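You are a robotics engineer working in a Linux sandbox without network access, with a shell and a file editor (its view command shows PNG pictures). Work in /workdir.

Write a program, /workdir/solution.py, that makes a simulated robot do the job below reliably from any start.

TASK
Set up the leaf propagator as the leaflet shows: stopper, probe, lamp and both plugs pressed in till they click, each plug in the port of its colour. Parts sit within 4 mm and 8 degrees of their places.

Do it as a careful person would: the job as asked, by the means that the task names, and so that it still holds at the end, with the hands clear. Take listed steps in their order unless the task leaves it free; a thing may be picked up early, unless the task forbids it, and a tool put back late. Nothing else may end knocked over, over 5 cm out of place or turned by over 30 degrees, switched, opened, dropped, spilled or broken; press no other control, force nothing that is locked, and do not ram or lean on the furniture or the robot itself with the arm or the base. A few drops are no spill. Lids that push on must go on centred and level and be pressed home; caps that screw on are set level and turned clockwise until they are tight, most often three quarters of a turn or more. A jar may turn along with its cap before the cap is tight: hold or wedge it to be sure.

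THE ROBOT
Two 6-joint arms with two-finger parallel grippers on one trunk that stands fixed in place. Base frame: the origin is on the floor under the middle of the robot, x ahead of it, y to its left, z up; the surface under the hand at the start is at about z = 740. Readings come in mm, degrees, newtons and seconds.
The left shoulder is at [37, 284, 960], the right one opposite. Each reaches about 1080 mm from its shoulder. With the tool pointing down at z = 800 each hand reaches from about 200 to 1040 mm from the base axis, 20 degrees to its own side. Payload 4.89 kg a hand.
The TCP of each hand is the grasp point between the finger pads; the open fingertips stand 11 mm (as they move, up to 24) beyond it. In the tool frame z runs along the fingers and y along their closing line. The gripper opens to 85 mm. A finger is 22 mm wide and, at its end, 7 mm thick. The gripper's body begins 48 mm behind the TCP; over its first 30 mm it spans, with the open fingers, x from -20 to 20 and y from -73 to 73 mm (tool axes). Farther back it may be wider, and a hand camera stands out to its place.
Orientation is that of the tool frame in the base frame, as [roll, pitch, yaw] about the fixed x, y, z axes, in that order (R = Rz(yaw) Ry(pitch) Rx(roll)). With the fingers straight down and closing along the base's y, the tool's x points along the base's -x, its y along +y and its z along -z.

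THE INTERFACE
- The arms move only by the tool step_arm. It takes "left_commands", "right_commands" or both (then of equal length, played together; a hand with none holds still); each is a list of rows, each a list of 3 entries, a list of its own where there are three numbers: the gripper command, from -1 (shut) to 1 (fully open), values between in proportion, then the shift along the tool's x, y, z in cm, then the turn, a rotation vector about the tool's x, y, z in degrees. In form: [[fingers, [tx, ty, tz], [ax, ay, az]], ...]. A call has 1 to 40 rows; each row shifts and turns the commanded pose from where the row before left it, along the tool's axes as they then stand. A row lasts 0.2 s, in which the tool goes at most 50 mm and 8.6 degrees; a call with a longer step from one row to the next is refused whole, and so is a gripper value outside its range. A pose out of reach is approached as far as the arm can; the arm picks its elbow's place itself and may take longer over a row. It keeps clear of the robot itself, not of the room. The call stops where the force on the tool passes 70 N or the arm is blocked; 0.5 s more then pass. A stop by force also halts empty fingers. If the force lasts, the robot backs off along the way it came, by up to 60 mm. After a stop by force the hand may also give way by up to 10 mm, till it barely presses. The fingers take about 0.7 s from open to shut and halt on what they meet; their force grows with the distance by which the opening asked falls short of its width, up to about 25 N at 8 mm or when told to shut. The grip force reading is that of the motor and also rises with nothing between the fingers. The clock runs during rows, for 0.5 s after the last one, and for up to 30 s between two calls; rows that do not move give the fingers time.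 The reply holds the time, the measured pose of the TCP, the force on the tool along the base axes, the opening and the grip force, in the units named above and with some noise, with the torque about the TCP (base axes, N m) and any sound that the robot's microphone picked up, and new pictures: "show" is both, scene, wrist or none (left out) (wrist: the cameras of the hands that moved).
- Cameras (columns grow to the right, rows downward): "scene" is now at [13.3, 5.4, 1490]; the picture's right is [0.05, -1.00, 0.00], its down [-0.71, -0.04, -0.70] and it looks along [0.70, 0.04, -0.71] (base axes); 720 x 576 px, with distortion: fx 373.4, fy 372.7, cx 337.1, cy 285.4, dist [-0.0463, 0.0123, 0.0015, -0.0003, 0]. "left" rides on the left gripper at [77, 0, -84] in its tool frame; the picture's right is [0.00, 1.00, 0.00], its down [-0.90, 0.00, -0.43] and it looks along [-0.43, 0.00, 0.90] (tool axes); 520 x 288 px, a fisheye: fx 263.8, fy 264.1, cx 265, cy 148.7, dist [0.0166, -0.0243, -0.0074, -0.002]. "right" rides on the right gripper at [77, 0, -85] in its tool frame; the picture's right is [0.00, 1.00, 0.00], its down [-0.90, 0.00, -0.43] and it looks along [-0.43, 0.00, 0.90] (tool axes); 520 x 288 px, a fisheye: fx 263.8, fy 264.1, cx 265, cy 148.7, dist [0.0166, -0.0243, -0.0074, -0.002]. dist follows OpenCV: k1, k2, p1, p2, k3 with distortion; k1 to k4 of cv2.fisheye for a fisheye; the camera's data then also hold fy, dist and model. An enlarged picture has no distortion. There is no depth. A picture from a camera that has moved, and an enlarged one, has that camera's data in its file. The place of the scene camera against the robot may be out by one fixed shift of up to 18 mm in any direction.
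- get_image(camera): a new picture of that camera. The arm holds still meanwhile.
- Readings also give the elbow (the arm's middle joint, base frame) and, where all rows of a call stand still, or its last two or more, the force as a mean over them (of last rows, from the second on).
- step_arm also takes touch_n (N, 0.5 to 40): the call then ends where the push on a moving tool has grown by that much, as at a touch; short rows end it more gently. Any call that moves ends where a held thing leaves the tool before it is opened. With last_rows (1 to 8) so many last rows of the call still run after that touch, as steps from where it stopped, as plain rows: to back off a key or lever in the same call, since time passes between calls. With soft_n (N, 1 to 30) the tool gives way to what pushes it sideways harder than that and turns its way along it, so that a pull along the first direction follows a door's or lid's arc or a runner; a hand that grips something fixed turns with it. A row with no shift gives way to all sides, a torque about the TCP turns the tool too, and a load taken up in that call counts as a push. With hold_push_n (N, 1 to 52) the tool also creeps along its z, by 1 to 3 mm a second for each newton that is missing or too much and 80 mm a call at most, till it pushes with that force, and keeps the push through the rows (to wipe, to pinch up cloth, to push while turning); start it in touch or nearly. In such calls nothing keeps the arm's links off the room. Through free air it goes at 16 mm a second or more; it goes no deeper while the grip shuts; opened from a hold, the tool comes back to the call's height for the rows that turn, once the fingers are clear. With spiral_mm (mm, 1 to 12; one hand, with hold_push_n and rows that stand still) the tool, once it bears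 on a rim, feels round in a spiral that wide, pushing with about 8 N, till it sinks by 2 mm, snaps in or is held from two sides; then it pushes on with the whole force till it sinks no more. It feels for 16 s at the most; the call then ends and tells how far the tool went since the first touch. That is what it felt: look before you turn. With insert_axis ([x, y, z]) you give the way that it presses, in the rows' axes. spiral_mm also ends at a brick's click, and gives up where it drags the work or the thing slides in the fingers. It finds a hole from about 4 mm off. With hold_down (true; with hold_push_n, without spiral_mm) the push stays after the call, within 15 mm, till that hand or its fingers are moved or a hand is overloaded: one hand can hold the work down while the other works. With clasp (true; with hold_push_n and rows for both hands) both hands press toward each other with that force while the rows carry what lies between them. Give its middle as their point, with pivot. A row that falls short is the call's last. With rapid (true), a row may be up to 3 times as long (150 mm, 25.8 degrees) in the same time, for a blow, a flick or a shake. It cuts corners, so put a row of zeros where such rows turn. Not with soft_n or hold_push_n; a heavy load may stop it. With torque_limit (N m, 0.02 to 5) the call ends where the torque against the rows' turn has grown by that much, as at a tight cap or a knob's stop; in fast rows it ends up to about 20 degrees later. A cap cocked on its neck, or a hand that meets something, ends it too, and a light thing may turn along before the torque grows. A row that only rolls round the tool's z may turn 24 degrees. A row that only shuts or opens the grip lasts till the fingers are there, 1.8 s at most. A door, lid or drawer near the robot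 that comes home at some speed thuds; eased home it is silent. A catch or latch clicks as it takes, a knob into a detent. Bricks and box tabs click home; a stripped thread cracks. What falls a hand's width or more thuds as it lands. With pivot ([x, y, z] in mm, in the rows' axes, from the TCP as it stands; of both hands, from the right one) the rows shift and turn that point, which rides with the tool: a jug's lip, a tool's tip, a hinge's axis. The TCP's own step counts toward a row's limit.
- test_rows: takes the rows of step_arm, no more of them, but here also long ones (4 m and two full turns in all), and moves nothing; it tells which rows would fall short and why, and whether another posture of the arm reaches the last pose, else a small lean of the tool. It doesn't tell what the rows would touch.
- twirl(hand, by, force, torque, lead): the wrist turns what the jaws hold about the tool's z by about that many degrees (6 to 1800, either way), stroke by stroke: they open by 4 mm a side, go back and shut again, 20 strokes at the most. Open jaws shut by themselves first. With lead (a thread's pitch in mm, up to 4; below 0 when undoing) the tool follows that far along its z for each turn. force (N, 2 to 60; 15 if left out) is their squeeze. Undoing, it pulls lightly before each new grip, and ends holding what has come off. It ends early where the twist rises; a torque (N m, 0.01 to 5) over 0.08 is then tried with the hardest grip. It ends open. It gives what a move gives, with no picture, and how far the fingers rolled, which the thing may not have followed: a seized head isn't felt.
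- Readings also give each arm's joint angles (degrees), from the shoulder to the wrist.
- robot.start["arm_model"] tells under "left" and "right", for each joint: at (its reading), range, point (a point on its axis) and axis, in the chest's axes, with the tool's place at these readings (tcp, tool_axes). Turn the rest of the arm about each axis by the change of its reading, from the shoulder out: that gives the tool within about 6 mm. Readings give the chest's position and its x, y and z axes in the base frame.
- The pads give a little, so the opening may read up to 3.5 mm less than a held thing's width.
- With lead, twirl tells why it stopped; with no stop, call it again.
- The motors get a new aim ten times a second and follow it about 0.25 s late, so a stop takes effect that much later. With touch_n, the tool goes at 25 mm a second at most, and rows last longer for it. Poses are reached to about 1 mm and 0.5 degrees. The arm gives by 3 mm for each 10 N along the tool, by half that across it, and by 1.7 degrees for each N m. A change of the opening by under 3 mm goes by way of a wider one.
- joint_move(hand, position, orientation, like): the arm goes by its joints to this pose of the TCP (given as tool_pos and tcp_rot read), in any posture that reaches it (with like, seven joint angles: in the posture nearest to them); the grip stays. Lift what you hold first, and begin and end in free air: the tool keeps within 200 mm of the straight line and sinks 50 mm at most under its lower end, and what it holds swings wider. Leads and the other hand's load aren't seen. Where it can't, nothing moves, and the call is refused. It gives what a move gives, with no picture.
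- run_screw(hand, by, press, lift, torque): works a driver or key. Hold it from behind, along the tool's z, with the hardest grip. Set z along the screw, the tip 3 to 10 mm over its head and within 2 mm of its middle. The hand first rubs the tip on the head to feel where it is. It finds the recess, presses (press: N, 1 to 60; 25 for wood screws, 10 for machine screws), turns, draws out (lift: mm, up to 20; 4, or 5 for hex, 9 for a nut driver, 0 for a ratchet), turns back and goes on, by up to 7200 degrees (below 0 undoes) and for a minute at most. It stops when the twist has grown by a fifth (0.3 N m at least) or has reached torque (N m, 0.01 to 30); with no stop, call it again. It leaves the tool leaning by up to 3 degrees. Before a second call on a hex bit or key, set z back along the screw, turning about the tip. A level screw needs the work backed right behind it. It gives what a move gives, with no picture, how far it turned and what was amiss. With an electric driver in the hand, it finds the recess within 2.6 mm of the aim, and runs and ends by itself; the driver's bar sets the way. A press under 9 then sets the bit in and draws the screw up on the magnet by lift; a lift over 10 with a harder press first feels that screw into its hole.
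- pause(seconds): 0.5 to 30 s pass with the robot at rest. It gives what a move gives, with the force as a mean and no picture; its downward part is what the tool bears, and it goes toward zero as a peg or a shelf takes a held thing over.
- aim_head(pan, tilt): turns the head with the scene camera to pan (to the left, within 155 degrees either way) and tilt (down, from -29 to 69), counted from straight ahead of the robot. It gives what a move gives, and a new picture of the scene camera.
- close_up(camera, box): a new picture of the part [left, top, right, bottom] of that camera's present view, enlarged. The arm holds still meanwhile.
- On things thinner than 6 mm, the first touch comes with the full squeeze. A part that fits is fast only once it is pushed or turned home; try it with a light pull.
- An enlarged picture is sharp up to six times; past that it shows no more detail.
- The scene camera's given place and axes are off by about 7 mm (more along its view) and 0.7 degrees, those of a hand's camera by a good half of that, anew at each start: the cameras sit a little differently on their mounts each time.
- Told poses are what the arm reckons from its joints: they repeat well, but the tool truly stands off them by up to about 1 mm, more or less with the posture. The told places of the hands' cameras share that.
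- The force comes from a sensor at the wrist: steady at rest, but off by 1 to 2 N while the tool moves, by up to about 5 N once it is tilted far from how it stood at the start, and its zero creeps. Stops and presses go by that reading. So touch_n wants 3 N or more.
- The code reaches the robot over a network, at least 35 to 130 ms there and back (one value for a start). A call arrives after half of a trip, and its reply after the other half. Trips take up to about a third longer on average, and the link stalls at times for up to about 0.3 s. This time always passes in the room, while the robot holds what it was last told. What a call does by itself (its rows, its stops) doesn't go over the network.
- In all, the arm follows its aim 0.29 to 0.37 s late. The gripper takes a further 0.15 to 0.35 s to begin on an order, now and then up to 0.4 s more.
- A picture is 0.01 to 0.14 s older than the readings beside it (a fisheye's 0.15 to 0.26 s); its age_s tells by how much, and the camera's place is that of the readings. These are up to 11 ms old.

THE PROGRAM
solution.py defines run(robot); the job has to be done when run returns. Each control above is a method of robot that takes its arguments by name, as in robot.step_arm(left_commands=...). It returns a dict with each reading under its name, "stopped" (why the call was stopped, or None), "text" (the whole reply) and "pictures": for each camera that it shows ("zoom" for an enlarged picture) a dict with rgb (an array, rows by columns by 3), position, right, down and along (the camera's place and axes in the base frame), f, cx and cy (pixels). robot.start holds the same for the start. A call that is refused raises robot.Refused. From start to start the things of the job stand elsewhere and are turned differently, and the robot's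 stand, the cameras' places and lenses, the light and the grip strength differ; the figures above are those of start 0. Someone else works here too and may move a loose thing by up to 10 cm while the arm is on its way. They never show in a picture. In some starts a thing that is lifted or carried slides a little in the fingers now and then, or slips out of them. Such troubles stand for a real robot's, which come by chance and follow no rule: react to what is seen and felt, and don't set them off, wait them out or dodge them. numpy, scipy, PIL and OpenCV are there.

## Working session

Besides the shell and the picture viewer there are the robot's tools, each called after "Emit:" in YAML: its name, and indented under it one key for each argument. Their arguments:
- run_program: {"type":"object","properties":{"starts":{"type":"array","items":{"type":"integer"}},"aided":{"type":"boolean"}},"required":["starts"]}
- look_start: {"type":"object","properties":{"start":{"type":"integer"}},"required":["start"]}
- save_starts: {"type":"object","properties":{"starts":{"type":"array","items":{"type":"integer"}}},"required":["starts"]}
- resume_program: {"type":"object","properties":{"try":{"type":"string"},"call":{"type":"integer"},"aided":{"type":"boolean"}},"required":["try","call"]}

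Start 0 reads:
time_s: 0.0
left_tool_pos: [593.3, 196.0, 1141.5]
left_tcp_rot: [-180.0, 0.0, 180.0]
left_contact_force: [0.0, 0.0, 0.0]
left_ft_torque: [0.0, 0.0, 0.0]
left_grip_width: 85.3
left_gripper_force: 0.1
left_joint angles: [9.4, 9.6, 0.0, 79.8, 89.4, 90.0, 9.4]
left_elbow: [129.0, 401.9, 1379.2]
right_tool_pos: [585.7, -240.8, 1078.6]
right_tcp_rot: [180.0, 0.1, 180.0]
right_contact_force: [0.0, 0.0, 0.0]
right_ft_torque: [0.0, 0.0, 0.0]
right_grip_width: 85.3
right_gripper_force: 0.0
right_joint angles: [4.8, 7.0, 0.0, 92.0, 99.1, 90.0, 4.8]
right_elbow: [111.0, -409.1, 1382.1]
chest position: [0.1, -0.1, 960.0]
chest axes: [[1.0, 0.0, 0.0], [0.0, 1.0, 0.0], [0.0, 0.0, 1.0]]
head pan, tilt: [3.1, 45.3]
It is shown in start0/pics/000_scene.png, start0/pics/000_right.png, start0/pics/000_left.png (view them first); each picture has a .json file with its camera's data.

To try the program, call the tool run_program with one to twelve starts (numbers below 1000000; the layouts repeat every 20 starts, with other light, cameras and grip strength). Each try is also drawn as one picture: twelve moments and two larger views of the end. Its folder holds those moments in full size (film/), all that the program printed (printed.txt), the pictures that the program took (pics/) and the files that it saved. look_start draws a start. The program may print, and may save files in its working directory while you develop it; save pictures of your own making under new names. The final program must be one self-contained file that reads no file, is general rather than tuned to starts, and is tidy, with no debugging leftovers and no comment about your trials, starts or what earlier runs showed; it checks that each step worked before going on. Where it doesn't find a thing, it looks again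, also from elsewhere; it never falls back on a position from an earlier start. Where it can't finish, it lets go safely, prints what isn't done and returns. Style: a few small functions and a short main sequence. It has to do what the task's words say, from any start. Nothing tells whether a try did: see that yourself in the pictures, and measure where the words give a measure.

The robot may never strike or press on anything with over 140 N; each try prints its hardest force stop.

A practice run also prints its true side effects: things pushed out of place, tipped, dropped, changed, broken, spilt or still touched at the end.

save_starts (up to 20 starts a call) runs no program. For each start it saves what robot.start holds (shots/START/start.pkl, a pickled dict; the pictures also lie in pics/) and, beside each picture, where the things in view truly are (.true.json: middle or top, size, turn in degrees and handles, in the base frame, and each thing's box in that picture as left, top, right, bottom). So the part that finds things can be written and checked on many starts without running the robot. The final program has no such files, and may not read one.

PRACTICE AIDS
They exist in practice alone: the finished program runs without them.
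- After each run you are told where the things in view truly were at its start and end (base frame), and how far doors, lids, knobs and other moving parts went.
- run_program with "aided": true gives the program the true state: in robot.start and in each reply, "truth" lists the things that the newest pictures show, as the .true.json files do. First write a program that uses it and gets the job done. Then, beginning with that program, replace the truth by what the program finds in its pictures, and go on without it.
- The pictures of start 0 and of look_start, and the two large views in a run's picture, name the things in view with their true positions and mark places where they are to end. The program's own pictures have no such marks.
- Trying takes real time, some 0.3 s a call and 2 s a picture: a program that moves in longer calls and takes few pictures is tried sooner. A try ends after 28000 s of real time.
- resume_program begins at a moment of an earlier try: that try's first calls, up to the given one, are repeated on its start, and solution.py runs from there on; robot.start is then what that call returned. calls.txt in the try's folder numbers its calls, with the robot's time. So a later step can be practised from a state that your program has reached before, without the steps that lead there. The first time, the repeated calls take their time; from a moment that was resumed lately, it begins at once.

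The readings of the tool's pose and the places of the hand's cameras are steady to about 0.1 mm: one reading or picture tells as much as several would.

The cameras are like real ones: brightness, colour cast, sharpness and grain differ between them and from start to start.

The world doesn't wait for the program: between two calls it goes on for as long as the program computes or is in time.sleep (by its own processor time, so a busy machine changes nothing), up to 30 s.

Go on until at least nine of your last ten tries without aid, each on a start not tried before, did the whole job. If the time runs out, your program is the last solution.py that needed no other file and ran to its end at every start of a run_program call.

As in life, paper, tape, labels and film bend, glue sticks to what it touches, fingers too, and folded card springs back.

```bash
cd /workdir; ls -laR . | head -50; cat start0/pics/*.json; nproc; free -g; python3 -c "import cv2, scipy, numpy; print(cv2.__version__, scipy.__version__, numpy.__version__)"
```

```text
.:
total 16
drwxr-xr-x  4 agent agent 4096 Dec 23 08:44 .
drwxr-xr-x 22 root  root  4096 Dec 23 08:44 ..
drwxr-xr-x  2 agent agent 4096 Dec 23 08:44 pics
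drwxr-xr-x  3 agent agent 4096 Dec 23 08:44 start0

./pics:
total 8
drwxr-xr-x 2 agent agent 4096 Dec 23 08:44 .
drwxr-xr-x 4 agent agent 4096 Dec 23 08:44 ..

./start0:
total 12
drwxr-xr-x 3 agent agent 4096 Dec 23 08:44 .
drwxr-xr-x 4 agent agent 4096 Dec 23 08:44 ..
drwxr-xr-x 2 agent agent 4096 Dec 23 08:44 pics

./start0/pics:
total 1012
drwxr-xr-x 2 agent agent   4096 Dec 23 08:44 .
drwxr-xr-x 3 agent agent   4096 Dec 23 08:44 ..
-rw-r--r-- 1 agent agent    271 Jan  1  1970 000_left.json
-rw-r--r-- 1 agent agent 254432 Jan  1  1970 000_left.png
-rw-r--r-- 1 agent agent    271 Jan  1  1970 000_right.json
-rw-r--r-- 1 agent agent 199125 Jan  1  1970 000_right.png
-rw-r--r-- 1 agent agent    272 Jan  1  1970 000_scene.json
-rw-r--r-- 1 agent agent 554728 Jan  1  1970 000_scene.png
{"position": [515.4, 195.8, 1226.3], "right": [-0.0003, 1.0, -0.0013], "down": [0.9025, 0.0008, 0.4306], "along": [0.4306, -0.001, -0.9025], "f": 263.8, "cx": 265.0, "cy": 148.7, "fy": 264.1, "dist": [0.0166, -0.0243, -0.0074, -0.002], "model": "fisheye", "age_s": 0.191}{"position": [510.1, -240.4, 1163.0], "right": [-0.0001, 1.0, -0.0005], "down": [0.9024, 0.0003, 0.431], "along": [0.431, -0.0004, -0.9024], "f": 263.8, "cx": 265.0, "cy": 148.7, "fy": 264.1, "dist": [0.0166, -0.0243, -0.0074, -0.002], "model": "fisheye", "age_s": 0.187}{"position": [13.3, 5.4, 1490.0], "right": [0.0541, -0.9985, 0.0], "down": [-0.7096, -0.0384, -0.7036], "along": [0.7026, 0.0381, -0.7106], "f": 373.4, "cx": 337.1, "cy": 285.4, "fy": 372.7, "dist": [-0.0463, 0.0123, 0.0015, -0.0003, 0], "model": "radial", "age_s": 0.035}2
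               total        used        free      shared  buff/cache   available
Mem:               3           0           3           0           0           3
Swap:              0           0           0
4.12.0 1.16.1 2.3.5
```

View /workdir/start0/pics/000_scene.png

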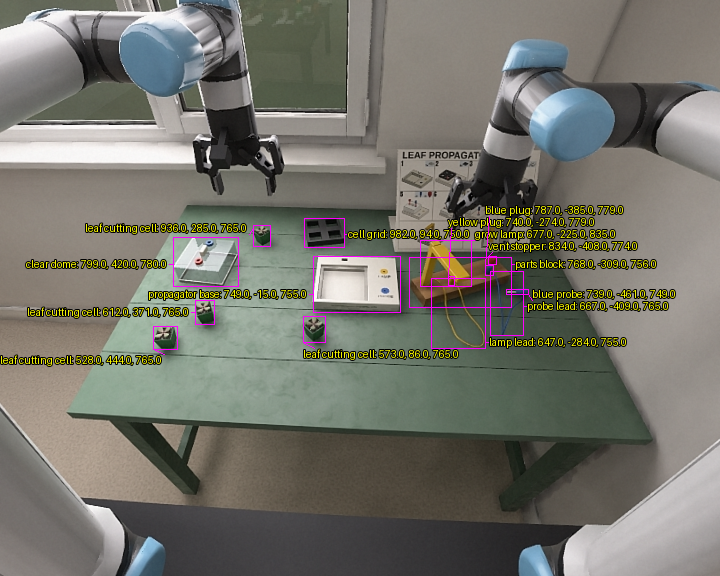

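View /workdir/start0/pics/000_right.png

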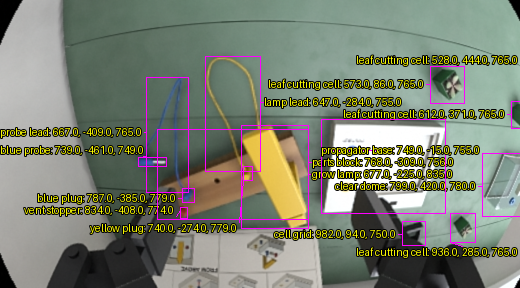

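View /workdir/start0/pics/000_left.png

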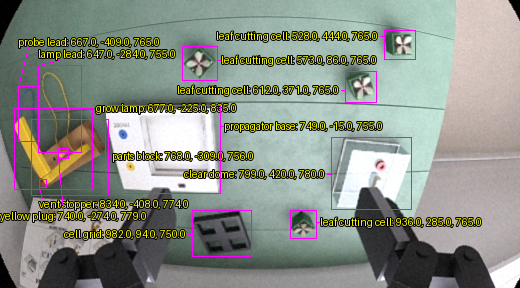

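Emit:
save_starts:
  starts: [0,1,2,3,4,5,6,7,8,9,10,11,12,13,14,15,16,17,18,19]

```text
shots/0: start.pkl, pics/000_scene.true.json, pics/000_right.true.json, pics/000_left.true.json
shots/1: start.pkl, pics/000_scene.true.json, pics/000_right.true.json, pics/000_left.true.json
shots/2: start.pkl, pics/000_scene.true.json, pics/000_right.true.json, pics/000_left.true.json
shots/3: start.pkl, pics/000_scene.true.json, pics/000_right.true.json, pics/000_left.true.json
shots/4: start.pkl, pics/000_scene.true.json, pics/000_right.true.json, pics/000_left.true.json
shots/5: start.pkl, pics/000_scene.true.json, pics/000_right.true.json, pics/000_left.true.json
shots/6: start.pkl, pics/000_scene.true.json, pics/000_right.true.json, pics/000_left.true.json
shots/7: start.pkl, pics/000_scene.true.json, pics/000_right.true.json, pics/000_left.true.json
shots/8: start.pkl, pics/000_scene.true.json, pics/000_right.true.json, pics/000_left.true.json
shots/9: start.pkl, pics/000_scene.true.json, pics/000_right.true.json, pics/000_left.true.json
shots/10: start.pkl, pics/000_scene.true.json, pics/000_right.true.json, pics/000_left.true.json
shots/11: start.pkl, pics/000_scene.true.json, pics/000_right.true.json, pics/000_left.true.json
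shots/12: start.pkl, pics/000_scene.true.json, pics/000_right.true.json, pics/000_left.true.json
shots/13: start.pkl, pics/000_scene.true.json, pics/000_right.true.json, pics/000_left.true.json
shots/14: start.pkl, pics/000_scene.true.json, pics/000_right.true.json, pics/000_left.true.json
shots/15: start.pkl, pics/000_scene.true.json, pics/000_right.true.json, pics/000_left.true.json
shots/16: start.pkl, pics/000_scene.true.json, pics/000_right.true.json, pics/000_left.true.json
shots/17: start.pkl, pics/000_scene.true.json, pics/000_right.true.json, pics/000_left.true.json
shots/18: start.pkl, pics/000_scene.true.json, pics/000_right.true.json, pics/000_left.true.json
shots/19: start.pkl, pics/000_scene.true.json, pics/000_right.true.json, pics/000_left.true.json
```

Emit:
look_start:
  start: 1

```text
time_s: 0.0
left_tool_pos: [549.4, 111.3, 1103.1]
left_tcp_rot: [-180.0, 0.0, -179.9]
left_contact_force: [0.0, 0.0, 0.0]
left_ft_torque: [0.0, 0.0, 0.0]
left_grip_width: 85.1
left_gripper_force: 0.1
left_joint angles: [18.9, 9.8, 0.0, 85.1, 94.9, 90.0, 19.0]
left_elbow: [125.9, 390.1, 1379.0]
right_tool_pos: [636.8, -342.0, 1094.9]
right_tcp_rot: [180.0, 0.0, -179.9]
right_contact_force: [0.0, 0.0, 0.0]
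right_ft_torque: [0.0, 0.0, 0.0]
right_grip_width: 85.1
right_gripper_force: 0.1
right_joint angles: [-5.6, 10.4, 0.0, 85.6, 96.0, 90.0, -5.7]
right_elbow: [137.1, -421.0, 1378.0]
chest position: [-0.1, -0.1, 959.9]
chest axes: [[1.0, 0.0004, 0.0], [-0.0004, 1.0, 0.0], [0.0, 0.0, 1.0]]
head pan, tilt: [-0.2, 51.6]
pictures: runs/002_start1/pics/000_scene.png, runs/002_start1/pics/000_right.png, runs/002_start1/pics/000_left.png
```

```bash
cd /workdir; ls shots/0 shots/0/pics; python3 -m json.tool shots/0/pics/000_scene.true.json | head -400; python3 -c "
import pickle
s=pickle.load(open('shots/0/start.pkl','rb'))
for k,v in s.items():
    if k!='pictures': print(k, v)
print({k:(v.shape if hasattr(v,'shape') else v) for k,v in s['pictures']['scene'].items()})
"
```

```text
shots/0:
pics
start.pkl

shots/0/pics:
000_left.json
000_left.png
000_left.true.json
000_right.json
000_right.png
000_right.true.json
000_scene.json
000_scene.png
000_scene.true.json
{
    "time_s": 0.0,
    "things": [
        {
            "name": "cell grid",
            "centre": [
                982.0,
                94.0,
                750.0
            ],
            "size": [
                116.0,
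                116.0,
                20.0
            ],
            "yaw": 12.0,
            "tilt": 0,
            "foot_top_z": [
                740.0,
                760.0
            ],
            "box": [
                304,
                218,
                344,
                247
            ]
        },
        {
            "name": "leaf cutting cell",
            "centre": [
                612.0,
                371.0,
                765.0
            ],
            "size": [
                40.0,
                40.0,
                49.0
            ],
            "yaw": 25.0,
            "tilt": 0,
            "foot_top_z": [
                740.0,
                789.0
            ],
            "box": [
                195,
                300,
                214,
                324
            ]
        },
        {
            "name": "leaf cutting cell",
            "centre": [
                573.0,
                86.0,
                765.0
            ],
            "size": [
                40.0,
                40.0,
                49.0
            ],
            "yaw": 133.0,
            "tilt": 0,
            "foot_top_z": [
                740.0,
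                789.0
            ],
            "box": [
                303,
                316,
                325,
                342
            ]
        },
        {
            "name": "leaf cutting cell",
            "centre": [
                936.0,
                285.0,
                765.0
            ],
            "size": [
                40.0,
                40.0,
                49.0
            ],
            "yaw": 48.0,
            "tilt": 0,
            "foot_top_z": [
                740.0,
                789.0
            ],
            "box": [
                253,
                225,
                270,
                246
            ]
        },
        {
            "name": "leaf cutting cell",
            "centre": [
                528.0,
                444.0,
                765.0
            ],
            "size": [
                40.0,
                40.0,
                49.0
            ],
            "yaw": 9.0,
            "tilt": 0,
            "foot_top_z": [
                740.0,
                789.0
            ],
            "box": [
                153,
                326,
                177,
                349
            ]
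        },
        {
            "name": "clear dome",
            "centre": [
                799.0,
                420.0,
                780.0
            ],
            "size": [
                132.0,
                132.0,
                80.0
            ],
            "yaw": -5.0,
            "tilt": 0,
            "foot_top_z": [
                740.0,
                820.0
            ],
            "handles": [
                [
                    799.0,
                    420.0,
                    813.0
                ]
            ],
            "box": [
                173,
                237,
                238,
                286
            ]
        },
        {
            "name": "vent stopper",
            "centre": [
                834.0,
                -408.0,
                774.0
            ],
            "size": [
                19.0,
                19.0,
                27.0
            ],
            "yaw": -67.0,
            "tilt": 0,
            "foot_top_z": [
                761.0,
                788.0
            ],
            "box": [
                488,
                256,
                496,
                264
            ]
        },
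        {
            "name": "blue probe",
            "centre": [
                739.0,
                -461.0,
                749.0
            ],
            "size": [
                16.0,
                16.0,
                54.0
            ],
            "yaw": -19.0,
            "tilt": 76,
            "foot_top_z": [
                732.0,
                766.0
            ],
            "box": [
                506,
                289,
                528,
                294
            ]
        },
        {
            "name": "grow lamp",
            "centre": [
                677.0,
                -225.0,
                835.0
            ],
            "size": [
                34.0,
                133.0,
                169.0
            ],
            "yaw": -67.0,
            "tilt": 2,
            "foot_top_z": [
                748.0,
                921.0
            ],
            "box": [
                420,
                240,
                471,
                286
            ]
        },
        {
            "name": "yellow plug",
            "centre": [
                740.0,
                -274.0,
                779.0
            ],
            "size": [
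                14.0,
                14.0,
                39.0
            ],
            "yaw": -67.0,
            "tilt": 0,
            "foot_top_z": [
                759.0,
                798.0
            ],
            "box": [
                448,
                276,
                454,
                285
            ]
        },
        {
            "name": "blue plug",
            "centre": [
                787.0,
                -385.0,
                779.0
            ],
            "size": [
                14.0,
                14.0,
                39.0
            ],
            "yaw": -67.0,
            "tilt": 0,
            "foot_top_z": [
                759.0,
                798.0
            ],
            "box": [
                485,
                265,
                493,
                275
            ]
        },
        {
            "name": "lamp lead",
            "centre": [
                647.0,
                -284.0,
                755.0
            ],
            "corners": [
                [
                    557.0,
                    -299.0,
                    742.0
                ],
                [
                    565.0,
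                    -332.0,
                    742.0
                ],
                [
                    734.0,
                    -277.0,
                    784.0
                ],
                [
                    737.0,
                    -212.0,
                    786.0
                ]
            ],
            "top_z": 786.0,
            "box": [
                431,
                278,
                485,
                348
            ]
        },
        {
            "name": "probe lead",
            "centre": [
                667.0,
                -409.0,
                765.0
            ],
            "corners": [
                [
                    581.0,
                    -378.0,
                    764.0
                ],
                [
                    732.0,
                    -471.0,
                    745.0
                ],
                [
                    781.0,
                    -387.0,
                    784.0
                ],
                [
                    581.0,
                    -378.0,
                    768.0
                ]
            ],
            "top_z": 794.0,
            "box": [
                490,
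                271,
                523,
                335
            ]
        },
        {
            "name": "parts block",
            "centre": [
                768.0,
                -309.0,
                756.0
            ],
            "size": [
                275.0,
                80.0,
                32.0
            ],
            "yaw": -67.0,
            "tilt": 0,
            "foot_top_z": [
                740.0,
                772.0
            ],
            "box": [
                409,
                257,
                511,
                307
            ]
        },
        {
            "name": "propagator base",
            "centre": [
                749.0,
                -15.0,
                755.0
            ],
            "size": [
                226.0,
                183.0,
                30.0
            ],
            "yaw": -90.0,
            "tilt": 0,
            "foot_top_z": [
                740.0,
stopped None
text time_s: 0.0
left_tool_pos: [593.3, 196.0, 1141.5]
left_tcp_rot: [-180.0, 0.0, 180.0]
left_contact_force: [0.0, 0.0, 0.0]
left_ft_torque: [0.0, 0.0, 0.0]
left_grip_width: 85.3
left_gripper_force: 0.1
left_joint angles: [9.4, 9.6, 0.0, 79.8, 89.4, 90.0, 9.4]
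left_elbow: [129.0, 401.9, 1379.2]
right_tool_pos: [585.7, -240.8, 1078.6]
right_tcp_rot: [180.0, 0.1, 180.0]
right_contact_force: [0.0, 0.0, 0.0]
right_ft_torque: [0.0, 0.0, 0.0]
right_grip_width: 85.3
right_gripper_force: 0.0
right_joint angles: [4.8, 7.0, 0.0, 92.0, 99.1, 90.0, 4.8]
right_elbow: [111.0, -409.1, 1382.1]
chest position: [0.1, -0.1, 960.0]
chest axes: [[1.0, 0.0, 0.0], [0.0, 1.0, 0.0], [0.0, 0.0, 1.0]]
head pan, tilt: [3.1, 45.3]
time_s 0.0
left_tool_pos [593.3, 196.0, 1141.5]
left_tcp_rot [-180.0, 0.0, 180.0]
left_contact_force [0.0, 0.0, 0.0]
left_ft_torque [0.0, 0.0, 0.0]
left_grip_width 85.3
left_gripper_force 0.1
left_joint angles [9.4, 9.6, 0.0, 79.8, 89.4, 90.0, 9.4]
left_elbow [129.0, 401.9, 1379.2]
right_tool_pos [585.7, -240.8, 1078.6]
right_tcp_rot [180.0, 0.1, 180.0]
right_contact_force [0.0, 0.0, 0.0]
right_ft_torque [0.0, 0.0, 0.0]
right_grip_width 85.3
right_gripper_force 0.0
right_joint angles [4.8, 7.0, 0.0, 92.0, 99.1, 90.0, 4.8]
right_elbow [111.0, -409.1, 1382.1]
chest position [0.1, -0.1, 960.0]
chest axes [[1.0, 0.0, 0.0], [0.0, 1.0, 0.0], [0.0, 0.0, 1.0]]
head pan, tilt [3.1, 45.3]
arm_model {'left': {'at': [9.38, 9.58, 0.0, 79.78, 89.37, 89.99, 9.41], 'range': [[-170.0, 170.0], [-95.0, 112.0], [0.0, 0.0], [2.0, 164.0], [-66.0, 273.0], [-170.0, 170.0], [-175.0, 175.0]], 'point': [[60.0, 420.0, 0.0], [37.5, 283.8, 0.0], [37.5, 283.8, 0.0], [128.6, 401.6, 419.1], [515.4, 337.7, 423.5], [494.7, 212.4, 423.5], [593.3, 196.0, 323.5]], 'axis': [[0.0, 0.0, -1.0], [0.163, 0.9866, 0.0], [0.0, 0.0, 0.0], [0.163, 0.9866, 0.0], [-0.163, -0.9866, 0.0], [0.9866, -0.163, 0.0002], [-0.0002, 0.0002, 1.0]], 'slides': [False, False, False, False, False, False, False], 'tcp': [593.4, 196.0, 181.5], 'tool_axes': [[-1.0, -0.0006, -0.0002], [-0.0006, 1.0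, -0.0002], [0.0002, -0.0002, -1.0]]}, 'right': {'at': [4.85, 7.01, 0.0, 91.99, 99.06, 89.96, 4.81], 'range': [[-170.0, 170.0], [-95.0, 112.0], [0.0, 0.0], [2.0, 164.0], [-66.0, 273.0], [-170.0, 170.0], [-175.0, 175.0]], 'point': [[60.0, -420.0, 0.0], [48.3, -282.5, 0.0], [48.3, -282.5, 0.0], [111.1, -408.6, 421.8], [496.9, -375.9, 360.5], [486.1, -249.4, 360.5], [585.9, -240.8, 260.6]], 'axis': [[0.0, 0.0, 1.0], [-0.0845, 0.9964, 0.0], [0.0, 0.0, 0.0], [-0.0845, 0.9964, 0.0], [0.0845, -0.9964, 0.0], [-0.9964, -0.0845, -0.0011], [0.001, 0.0008, -1.0]], 'slides': [False, False, False, False, False, False, False], 'tcp': [586.0, -240.7, 118.6], 'tool_axes': [[-1.0, -0.0006, -0.001], [-0.0006, 1.0, 0.0008], [0.001, 0.0008, -1.0]]}}
{'position': (3,), 'right': (3,), 'down': (3,), 'along': (3,), 'f': 373.4, 'cx': 337.1, 'cy': 285.4, 'fy': 372.7, 'dist': (5,), 'model': 'radial', 'age_s': 0.035, 'rgb': (576, 720, 3)}
```

View /workdir/runs/002_start1/pics/000_scene.png

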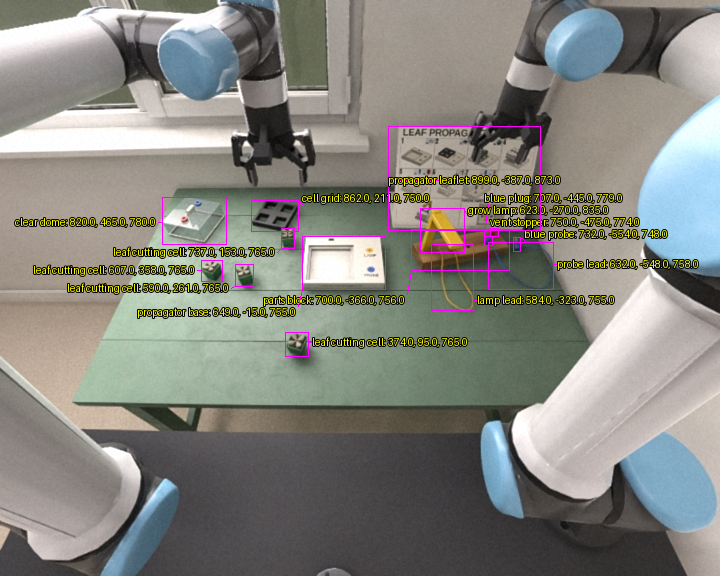

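```bash
cd /workdir; cat > tab.py <<'E'
import json,pickle,numpy as np
for s in range(20):
    seen={}
    for c in ['scene','left','right']:
        for t in json.load(open(f'shots/{s}/pics/000_{c}.true.json'))['things']:
            seen[(t['name'],tuple(t['centre']))]=t
    st=pickle.load(open(f'shots/{s}/start.pkl','rb'))
    print('---',s,st['left_tool_pos'],st['right_tool_pos'],st['head pan, tilt'],st['pictures']['scene']['position'],st['chest position'])
    for (n,c),t in sorted(seen.items()):
        print('   ',n,c,t.get('size'),t.get('yaw'),t.get('tilt'),{k:v for k,v in t.items() if k not in('name','centre','size','yaw','tilt','box','foot_top_z','corners','top_z')})
E
python3 tab.py | head -120
python3 - <<'E'
import cv2,numpy as np
ims=[cv2.imread(f'/workdir/shots/{s}/pics/000_scene.png') for s in range(20)]
for k in range(2):
    r=[np.hstack([cv2.resize(i,(540,432)) for i in ims[k*10+j*4:k*10+j*4+4]]+[np.zeros((432,540,3),np.uint8)]*0) for j in range(2)]
ims=[cv2.resize(i,(480,384),interpolation=cv2.INTER_AREA) for i in ims]
cv2.imwrite('/tmp/sheet.png',np.vstack([np.hstack(ims[j*4:j*4+4]) for j in range(5)]))
E
```

```text
--- 0 [593.3, 196.0, 1141.5] [585.7, -240.8, 1078.6] [3.1, 45.3] [  13.3    5.4 1490. ] [0.1, -0.1, 960.0]
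    blue plug (787.0, -385.0, 779.0) [14.0, 14.0, 39.0] -67.0 0 {}
    blue probe (739.0, -461.0, 749.0) [16.0, 16.0, 54.0] -19.0 76 {}
    cell grid (982.0, 94.0, 750.0) [116.0, 116.0, 20.0] 12.0 0 {}
    clear dome (799.0, 420.0, 780.0) [132.0, 132.0, 80.0] -5.0 0 {'handles': [[799.0, 420.0, 813.0]]}
    grow lamp (677.0, -225.0, 835.0) [34.0, 133.0, 169.0] -67.0 2 {}
    lamp lead (647.0, -284.0, 755.0) None None None {}
    leaf cutting cell (528.0, 444.0, 765.0) [40.0, 40.0, 49.0] 9.0 0 {}
    leaf cutting cell (573.0, 86.0, 765.0) [40.0, 40.0, 49.0] 133.0 0 {}
    leaf cutting cell (612.0, 371.0, 765.0) [40.0, 40.0, 49.0] 25.0 0 {}
    leaf cutting cell (936.0, 285.0, 765.0) [40.0, 40.0, 49.0] 48.0 0 {}
    parts block (768.0, -309.0, 756.0) [275.0, 80.0, 32.0] -67.0 0 {}
    probe lead (667.0, -409.0, 765.0) None None None {}
    propagator base (749.0, -15.0, 755.0) [226.0, 183.0, 30.0] -90.0 0 {}
    vent stopper (834.0, -408.0, 774.0) [19.0, 19.0, 27.0] -67.0 0 {}
    yellow plug (740.0, -274.0, 779.0) [14.0, 14.0, 39.0] -67.0 0 {}
--- 1 [549.4, 111.3, 1103.1] [636.8, -342.0, 1094.9] [-0.2, 51.6] [ 5.8000e+00 -3.0000e-01  1.4795e+03] [-0.1, -0.1, 959.9]
    blue plug (707.0, -445.0, 779.0) [14.0, 14.0, 39.0] -76.0 0 {}
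    blue probe (732.0, -554.0, 748.0) [16.0, 16.0, 54.0] -102.0 90 {}
    cell grid (862.0, 211.0, 750.0) [116.0, 116.0, 20.0] -107.0 0 {}
    clear dome (820.0, 465.0, 780.0) [132.0, 132.0, 80.0] -16.0 0 {'handles': [[820.0, 465.0, 813.0]]}
    grow lamp (623.0, -270.0, 835.0) [34.0, 133.0, 169.0] -76.0 2 {}
    lamp lead (584.0, -323.0, 755.0) None None None {}
    leaf cutting cell (374.0, 95.0, 765.0) [40.0, 40.0, 49.0] 163.0 0 {}
    leaf cutting cell (590.0, 261.0, 765.0) [40.0, 40.0, 49.0] 114.0 0 {}
    leaf cutting cell (607.0, 358.0, 765.0) [40.0, 40.0, 49.0] 68.0 0 {}
    leaf cutting cell (737.0, 153.0, 765.0) [40.0, 40.0, 49.0] 96.0 0 {}
    parts block (700.0, -366.0, 756.0) [275.0, 80.0, 32.0] -76.0 0 {}
    probe lead (632.0, -548.0, 758.0) None None None {}
    propagator base (649.0, -15.0, 755.0) [226.0, 183.0, 30.0] -90.0 0 {}
    propagator leaflet (899.0, -387.0, 873.0) [420.0, 193.0, 265.0] -91.0 0 {}
    vent stopper (750.0, -475.0, 774.0) [19.0, 19.0, 27.0] -76.0 0 {}
    yellow plug (678.0, -328.0, 779.0) [14.0, 14.0, 39.0] -76.0 0 {}
--- 2 [523.3, 201.0, 1078.1] [533.2, -288.3, 1038.7] [6.2, 50.7] [   6.4   10.  1481. ] [-0.1, 0.0, 960.0]
    blue plug (641.0, -404.0, 779.0) [14.0, 14.0, 39.0] -87.0 0 {}
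    blue probe (671.0, -108.0, 749.0) [16.0, 16.0, 54.0] 74.0 76 {}
    cell grid (826.0, 122.0, 750.0) [116.0, 116.0, 20.0] 138.0 0 {}
    clear dome (802.0, 365.0, 780.0) [132.0, 132.0, 80.0] 86.0 0 {'handles': [[802.0, 365.0, 813.0]]}
    grow lamp (591.0, -217.0, 835.0) [34.0, 133.0, 169.0] -87.0 2 {}
    lamp lead (543.0, -262.0, 755.0) None None None {}
    leaf cutting cell (339.0, 238.0, 765.0) [40.0, 40.0, 49.0] -164.0 0 {}
    leaf cutting cell (354.0, 417.0, 765.0) [40.0, 40.0, 49.0] 166.0 0 {}
    leaf cutting cell (408.0, 138.0, 765.0) [40.0, 40.0, 49.0] 42.0 0 {}
    leaf cutting cell (564.0, 379.0, 765.0) [40.0, 40.0, 49.0] 66.0 0 {}
    parts block (649.0, -326.0, 756.0) [275.0, 80.0, 32.0] -87.0 0 {}
    probe lead (647.0, -269.0, 778.0) None None None {}
    propagator base (599.0, 35.0, 755.0) [226.0, 183.0, 30.0] -90.0 0 {}
    propagator leaflet (853.0, -265.0, 873.0) [420.0, 193.0, 265.0] -96.0 0 {}
    vent stopper (677.0, -442.0, 774.0) [19.0, 19.0, 27.0] -87.0 0 {}
    yellow plug (634.0, -284.0, 779.0) [14.0, 14.0, 39.0] -87.0 0 {}
--- 3 [549.5, 111.6, 1102.5] [610.9, -294.6, 1143.9] [3.8, 49.9] [   7.8    6.1 1482.3] [-0.0, -0.1, 960.1]
    blue plug (832.0, -122.0, 747.0) [14.0, 14.0, 39.0] 8.0 90 {}
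    blue probe (776.0, -121.0, 748.0) [16.0, 16.0, 54.0] 7.0 90 {}
    cell grid (866.0, -31.0, 750.0) [116.0, 116.0, 20.0] 122.0 0 {}
    clear dome (420.0, 373.0, 780.0) [132.0, 132.0, 80.0] -96.0 0 {'handles': [[420.0, 373.0, 813.0]]}
    grow lamp (709.0, -260.0, 835.0) [34.0, 133.0, 169.0] -90.0 2 {}
    lamp lead (658.0, -302.0, 755.0) None None None {}
    leaf cutting cell (614.0, 107.0, 765.0) [40.0, 40.0, 49.0] 103.0 0 {}
    leaf cutting cell (734.0, 114.0, 765.0) [40.0, 40.0, 49.0] 43.0 0 {}
    leaf cutting cell (768.0, 227.0, 765.0) [40.0, 40.0, 49.0] 20.0 0 {}
    leaf cutting cell (902.0, 151.0, 765.0) [40.0, 40.0, 49.0] -99.0 0 {}
    parts block (760.0, -372.0, 756.0) [275.0, 80.0, 32.0] -90.0 0 {}
    probe lead (810.0, -220.0, 758.0) None None None {}
    propagator base (649.0, -65.0, 755.0) [226.0, 183.0, 30.0] -90.0 0 {}
    vent stopper (782.0, -490.0, 774.0) [19.0, 19.0, 27.0] -90.0 0 {}
    yellow plug (748.0, -330.0, 779.0) [14.0, 14.0, 39.0] -90.0 0 {}
--- 4 [564.1, 211.3, 1103.0] [620.6, -348.1, 1054.5] [7.1, 48.3] [   9.2   11.9 1485. ] [-0.2, 0.1, 960.0]
    blue plug (704.0, -324.0, 779.0) [14.0, 14.0, 39.0] -86.0 0 {}
    blue probe (556.0, -115.0, 748.0) [16.0, 16.0, 54.0] -137.0 78 {}
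    cell grid (848.0, 66.0, 750.0) [116.0, 116.0, 20.0] -11.0 0 {}
    clear dome (680.0, 443.0, 780.0) [132.0, 132.0, 80.0] -93.0 0 {'handles': [[680.0, 443.0, 813.0]]}
    grow lamp (651.0, -138.0, 835.0) [34.0, 133.0, 169.0] -86.0 2 {}
    lamp lead (603.0, -184.0, 755.0) None None None {}
    leaf cutting cell (431.0, 262.0, 765.0) [40.0, 40.0, 49.0] 5.0 0 {}
    leaf cutting cell (525.0, 441.0, 765.0) [40.0, 40.0, 49.0] 96.0 0 {}
    leaf cutting cell (663.0, 300.0, 765.0) [40.0, 40.0, 49.0] 105.0 0 {}
    leaf cutting cell (861.0, 266.0, 765.0) [40.0, 40.0, 49.0] -90.0 0 {}
    parts block (710.0, -246.0, 756.0) [275.0, 80.0, 32.0] -86.0 0 {}
    probe lead (564.0, -265.0, 749.0) None None None {}
    propagator base (598.0, 35.0, 755.0) [226.0, 183.0, 30.0] -90.0 0 {}
    propagator leaflet (881.0, -323.0, 873.0) [420.0, 193.0, 265.0] -89.0 0 {}
    vent stopper (741.0, -361.0, 774.0) [19.0, 19.0, 27.0] -86.0 0 {}
    yellow plug (695.0, -204.0, 779.0) [14.0, 14.0, 39.0] -86.0 0 {}
--- 5 [628.4, 264.0, 1067.4] [564.0, -331.9, 1066.5] [2.0, 47.1] [  11.4    3.4 1486.9] [-0.1, 0.0, 959.8]
    blue plug (702.0, -426.0, 779.0) [14.0, 14.0, 39.0] -104.0 0 {}
    blue probe (840.0, -79.0, 749.0) [16.0, 16.0, 54.0] -133.0 76 {}
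    cell grid (862.0, 73.0, 750.0) [116.0, 116.0, 20.0] -32.0 0 {}
    clear dome (898.0, 342.0, 780.0) [132.0, 132.0, 80.0] 48.0 0 {'handles': [[898.0, 342.0, 813.0]]}
    grow lamp (711.0, -232.0, 835.0) [34.0, 133.0, 169.0] -104.0 2 {}
    lamp lead (651.0, -261.0, 755.0) None None None {}
    leaf cutting cell (477.0, 233.0, 765.0) [40.0, 40.0, 49.0] 112.0 0 {}
    leaf cutting cell (486.0, 468.0, 765.0) [40.0, 40.0, 49.0] 125.0 0 {}
    leaf cutting cell (594.0, 407.0, 765.0) [40.0, 40.0, 49.0] -5.0 0 {}
    leaf cutting cell (699.0, 161.0, 765.0) [40.0, 40.0, 49.0] 132.0 0 {}
    parts block (733.0, -354.0, 756.0) [275.0, 80.0, 32.0] -104.0 0 {}
    probe lead (725.0, -247.0, 749.0) None None None {}
    propagator base (649.0, -15.0, 755.0) [226.0, 183.0, 30.0] -90.0 0 {}
    propagator leaflet (918.0, -355.0, 873.0) [420.0, 193.0, 265.0] -90.0 0 {}
    vent stopper (725.0, -473.0, 774.0) [19.0, 19.0, 27.0] -104.0 0 {}
    yellow plug (732.0, -310.0, 779.0) [14.0, 14.0, 39.0] -104.0 0 {}
--- 6 [550.9, 102.7, 1118.9] [657.1, -326.4, 1043.9] [-2.4, 47.7] [  10.5   -4.  1485.8] [0.1, 0.0, 960.1]
    blue plug (734.0, -449.0, 779.0) [14.0, 14.0, 39.0] -86.0 0 {}
    blue probe (789.0, -539.0, 748.0) [16.0, 16.0, 54.0] 129.0 78 {}
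    cell grid (768.0, 194.0, 750.0) [116.0, 116.0, 20.0] 65.0 0 {}
    clear dome (693.0, 381.0, 780.0) [132.0, 132.0, 80.0] 178.0 0 {'handles': [[693.0, 381.0, 813.0]]}
    grow lamp (680.0, -263.0, 835.0) [34.0, 133.0, 169.0] -86.0 2 {}
    lamp lead (633.0, -309.0, 755.0) None None None {}
    leaf cutting cell (476.0, 161.0, 765.0) [40.0, 40.0, 49.0] 114.0 0 {}
    leaf cutting cell (484.0, 249.0, 765.0) [40.0, 40.0, 49.0] 3.0 0 {}
    leaf cutting cell (546.0, 374.0, 765.0) [40.0, 40.0, 49.0] 30.0 0 {}
    leaf cutting cell (579.0, 132.0, 765.0) [40.0, 40.0, 49.0] 90.0 0 {}
    parts block (740.0, -371.0, 756.0) [275.0, 80.0, 32.0] -86.0 0 {}
    probe lead (710.0, -508.0, 758.0) None None None {}
    propagator base (649.0, -65.0, 755.0) [226.0, 183.0, 30.0] -90.0 0 {}
    propagator leaflet (912.0, -410.0, 873.0) [420.0, 193.0, 265.0] -86.0 0 {}
    vent stopper (771.0, -487.0, 774.0) [19.0, 19.0, 27.0] -86.0 0 {}
    yellow plug (724.0, -330.0, 779.0) [14.0, 14.0, 39.0] -86.0 0 {}
--- 7 [625.6, 216.8, 1052.0] [631.8, -216.3, 1073.4] [4.9, 49.4] [   8.3    8.  1483.2] [-0.0, 0.1, 960.0]
    blue plug (683.0, -363.0, 779.0) [14.0, 14.0, 39.0] -93.0 0 {}
    blue probe (780.0, -27.0, 748.0) [16.0, 16.0, 54.0] -157.0 78 {}
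```

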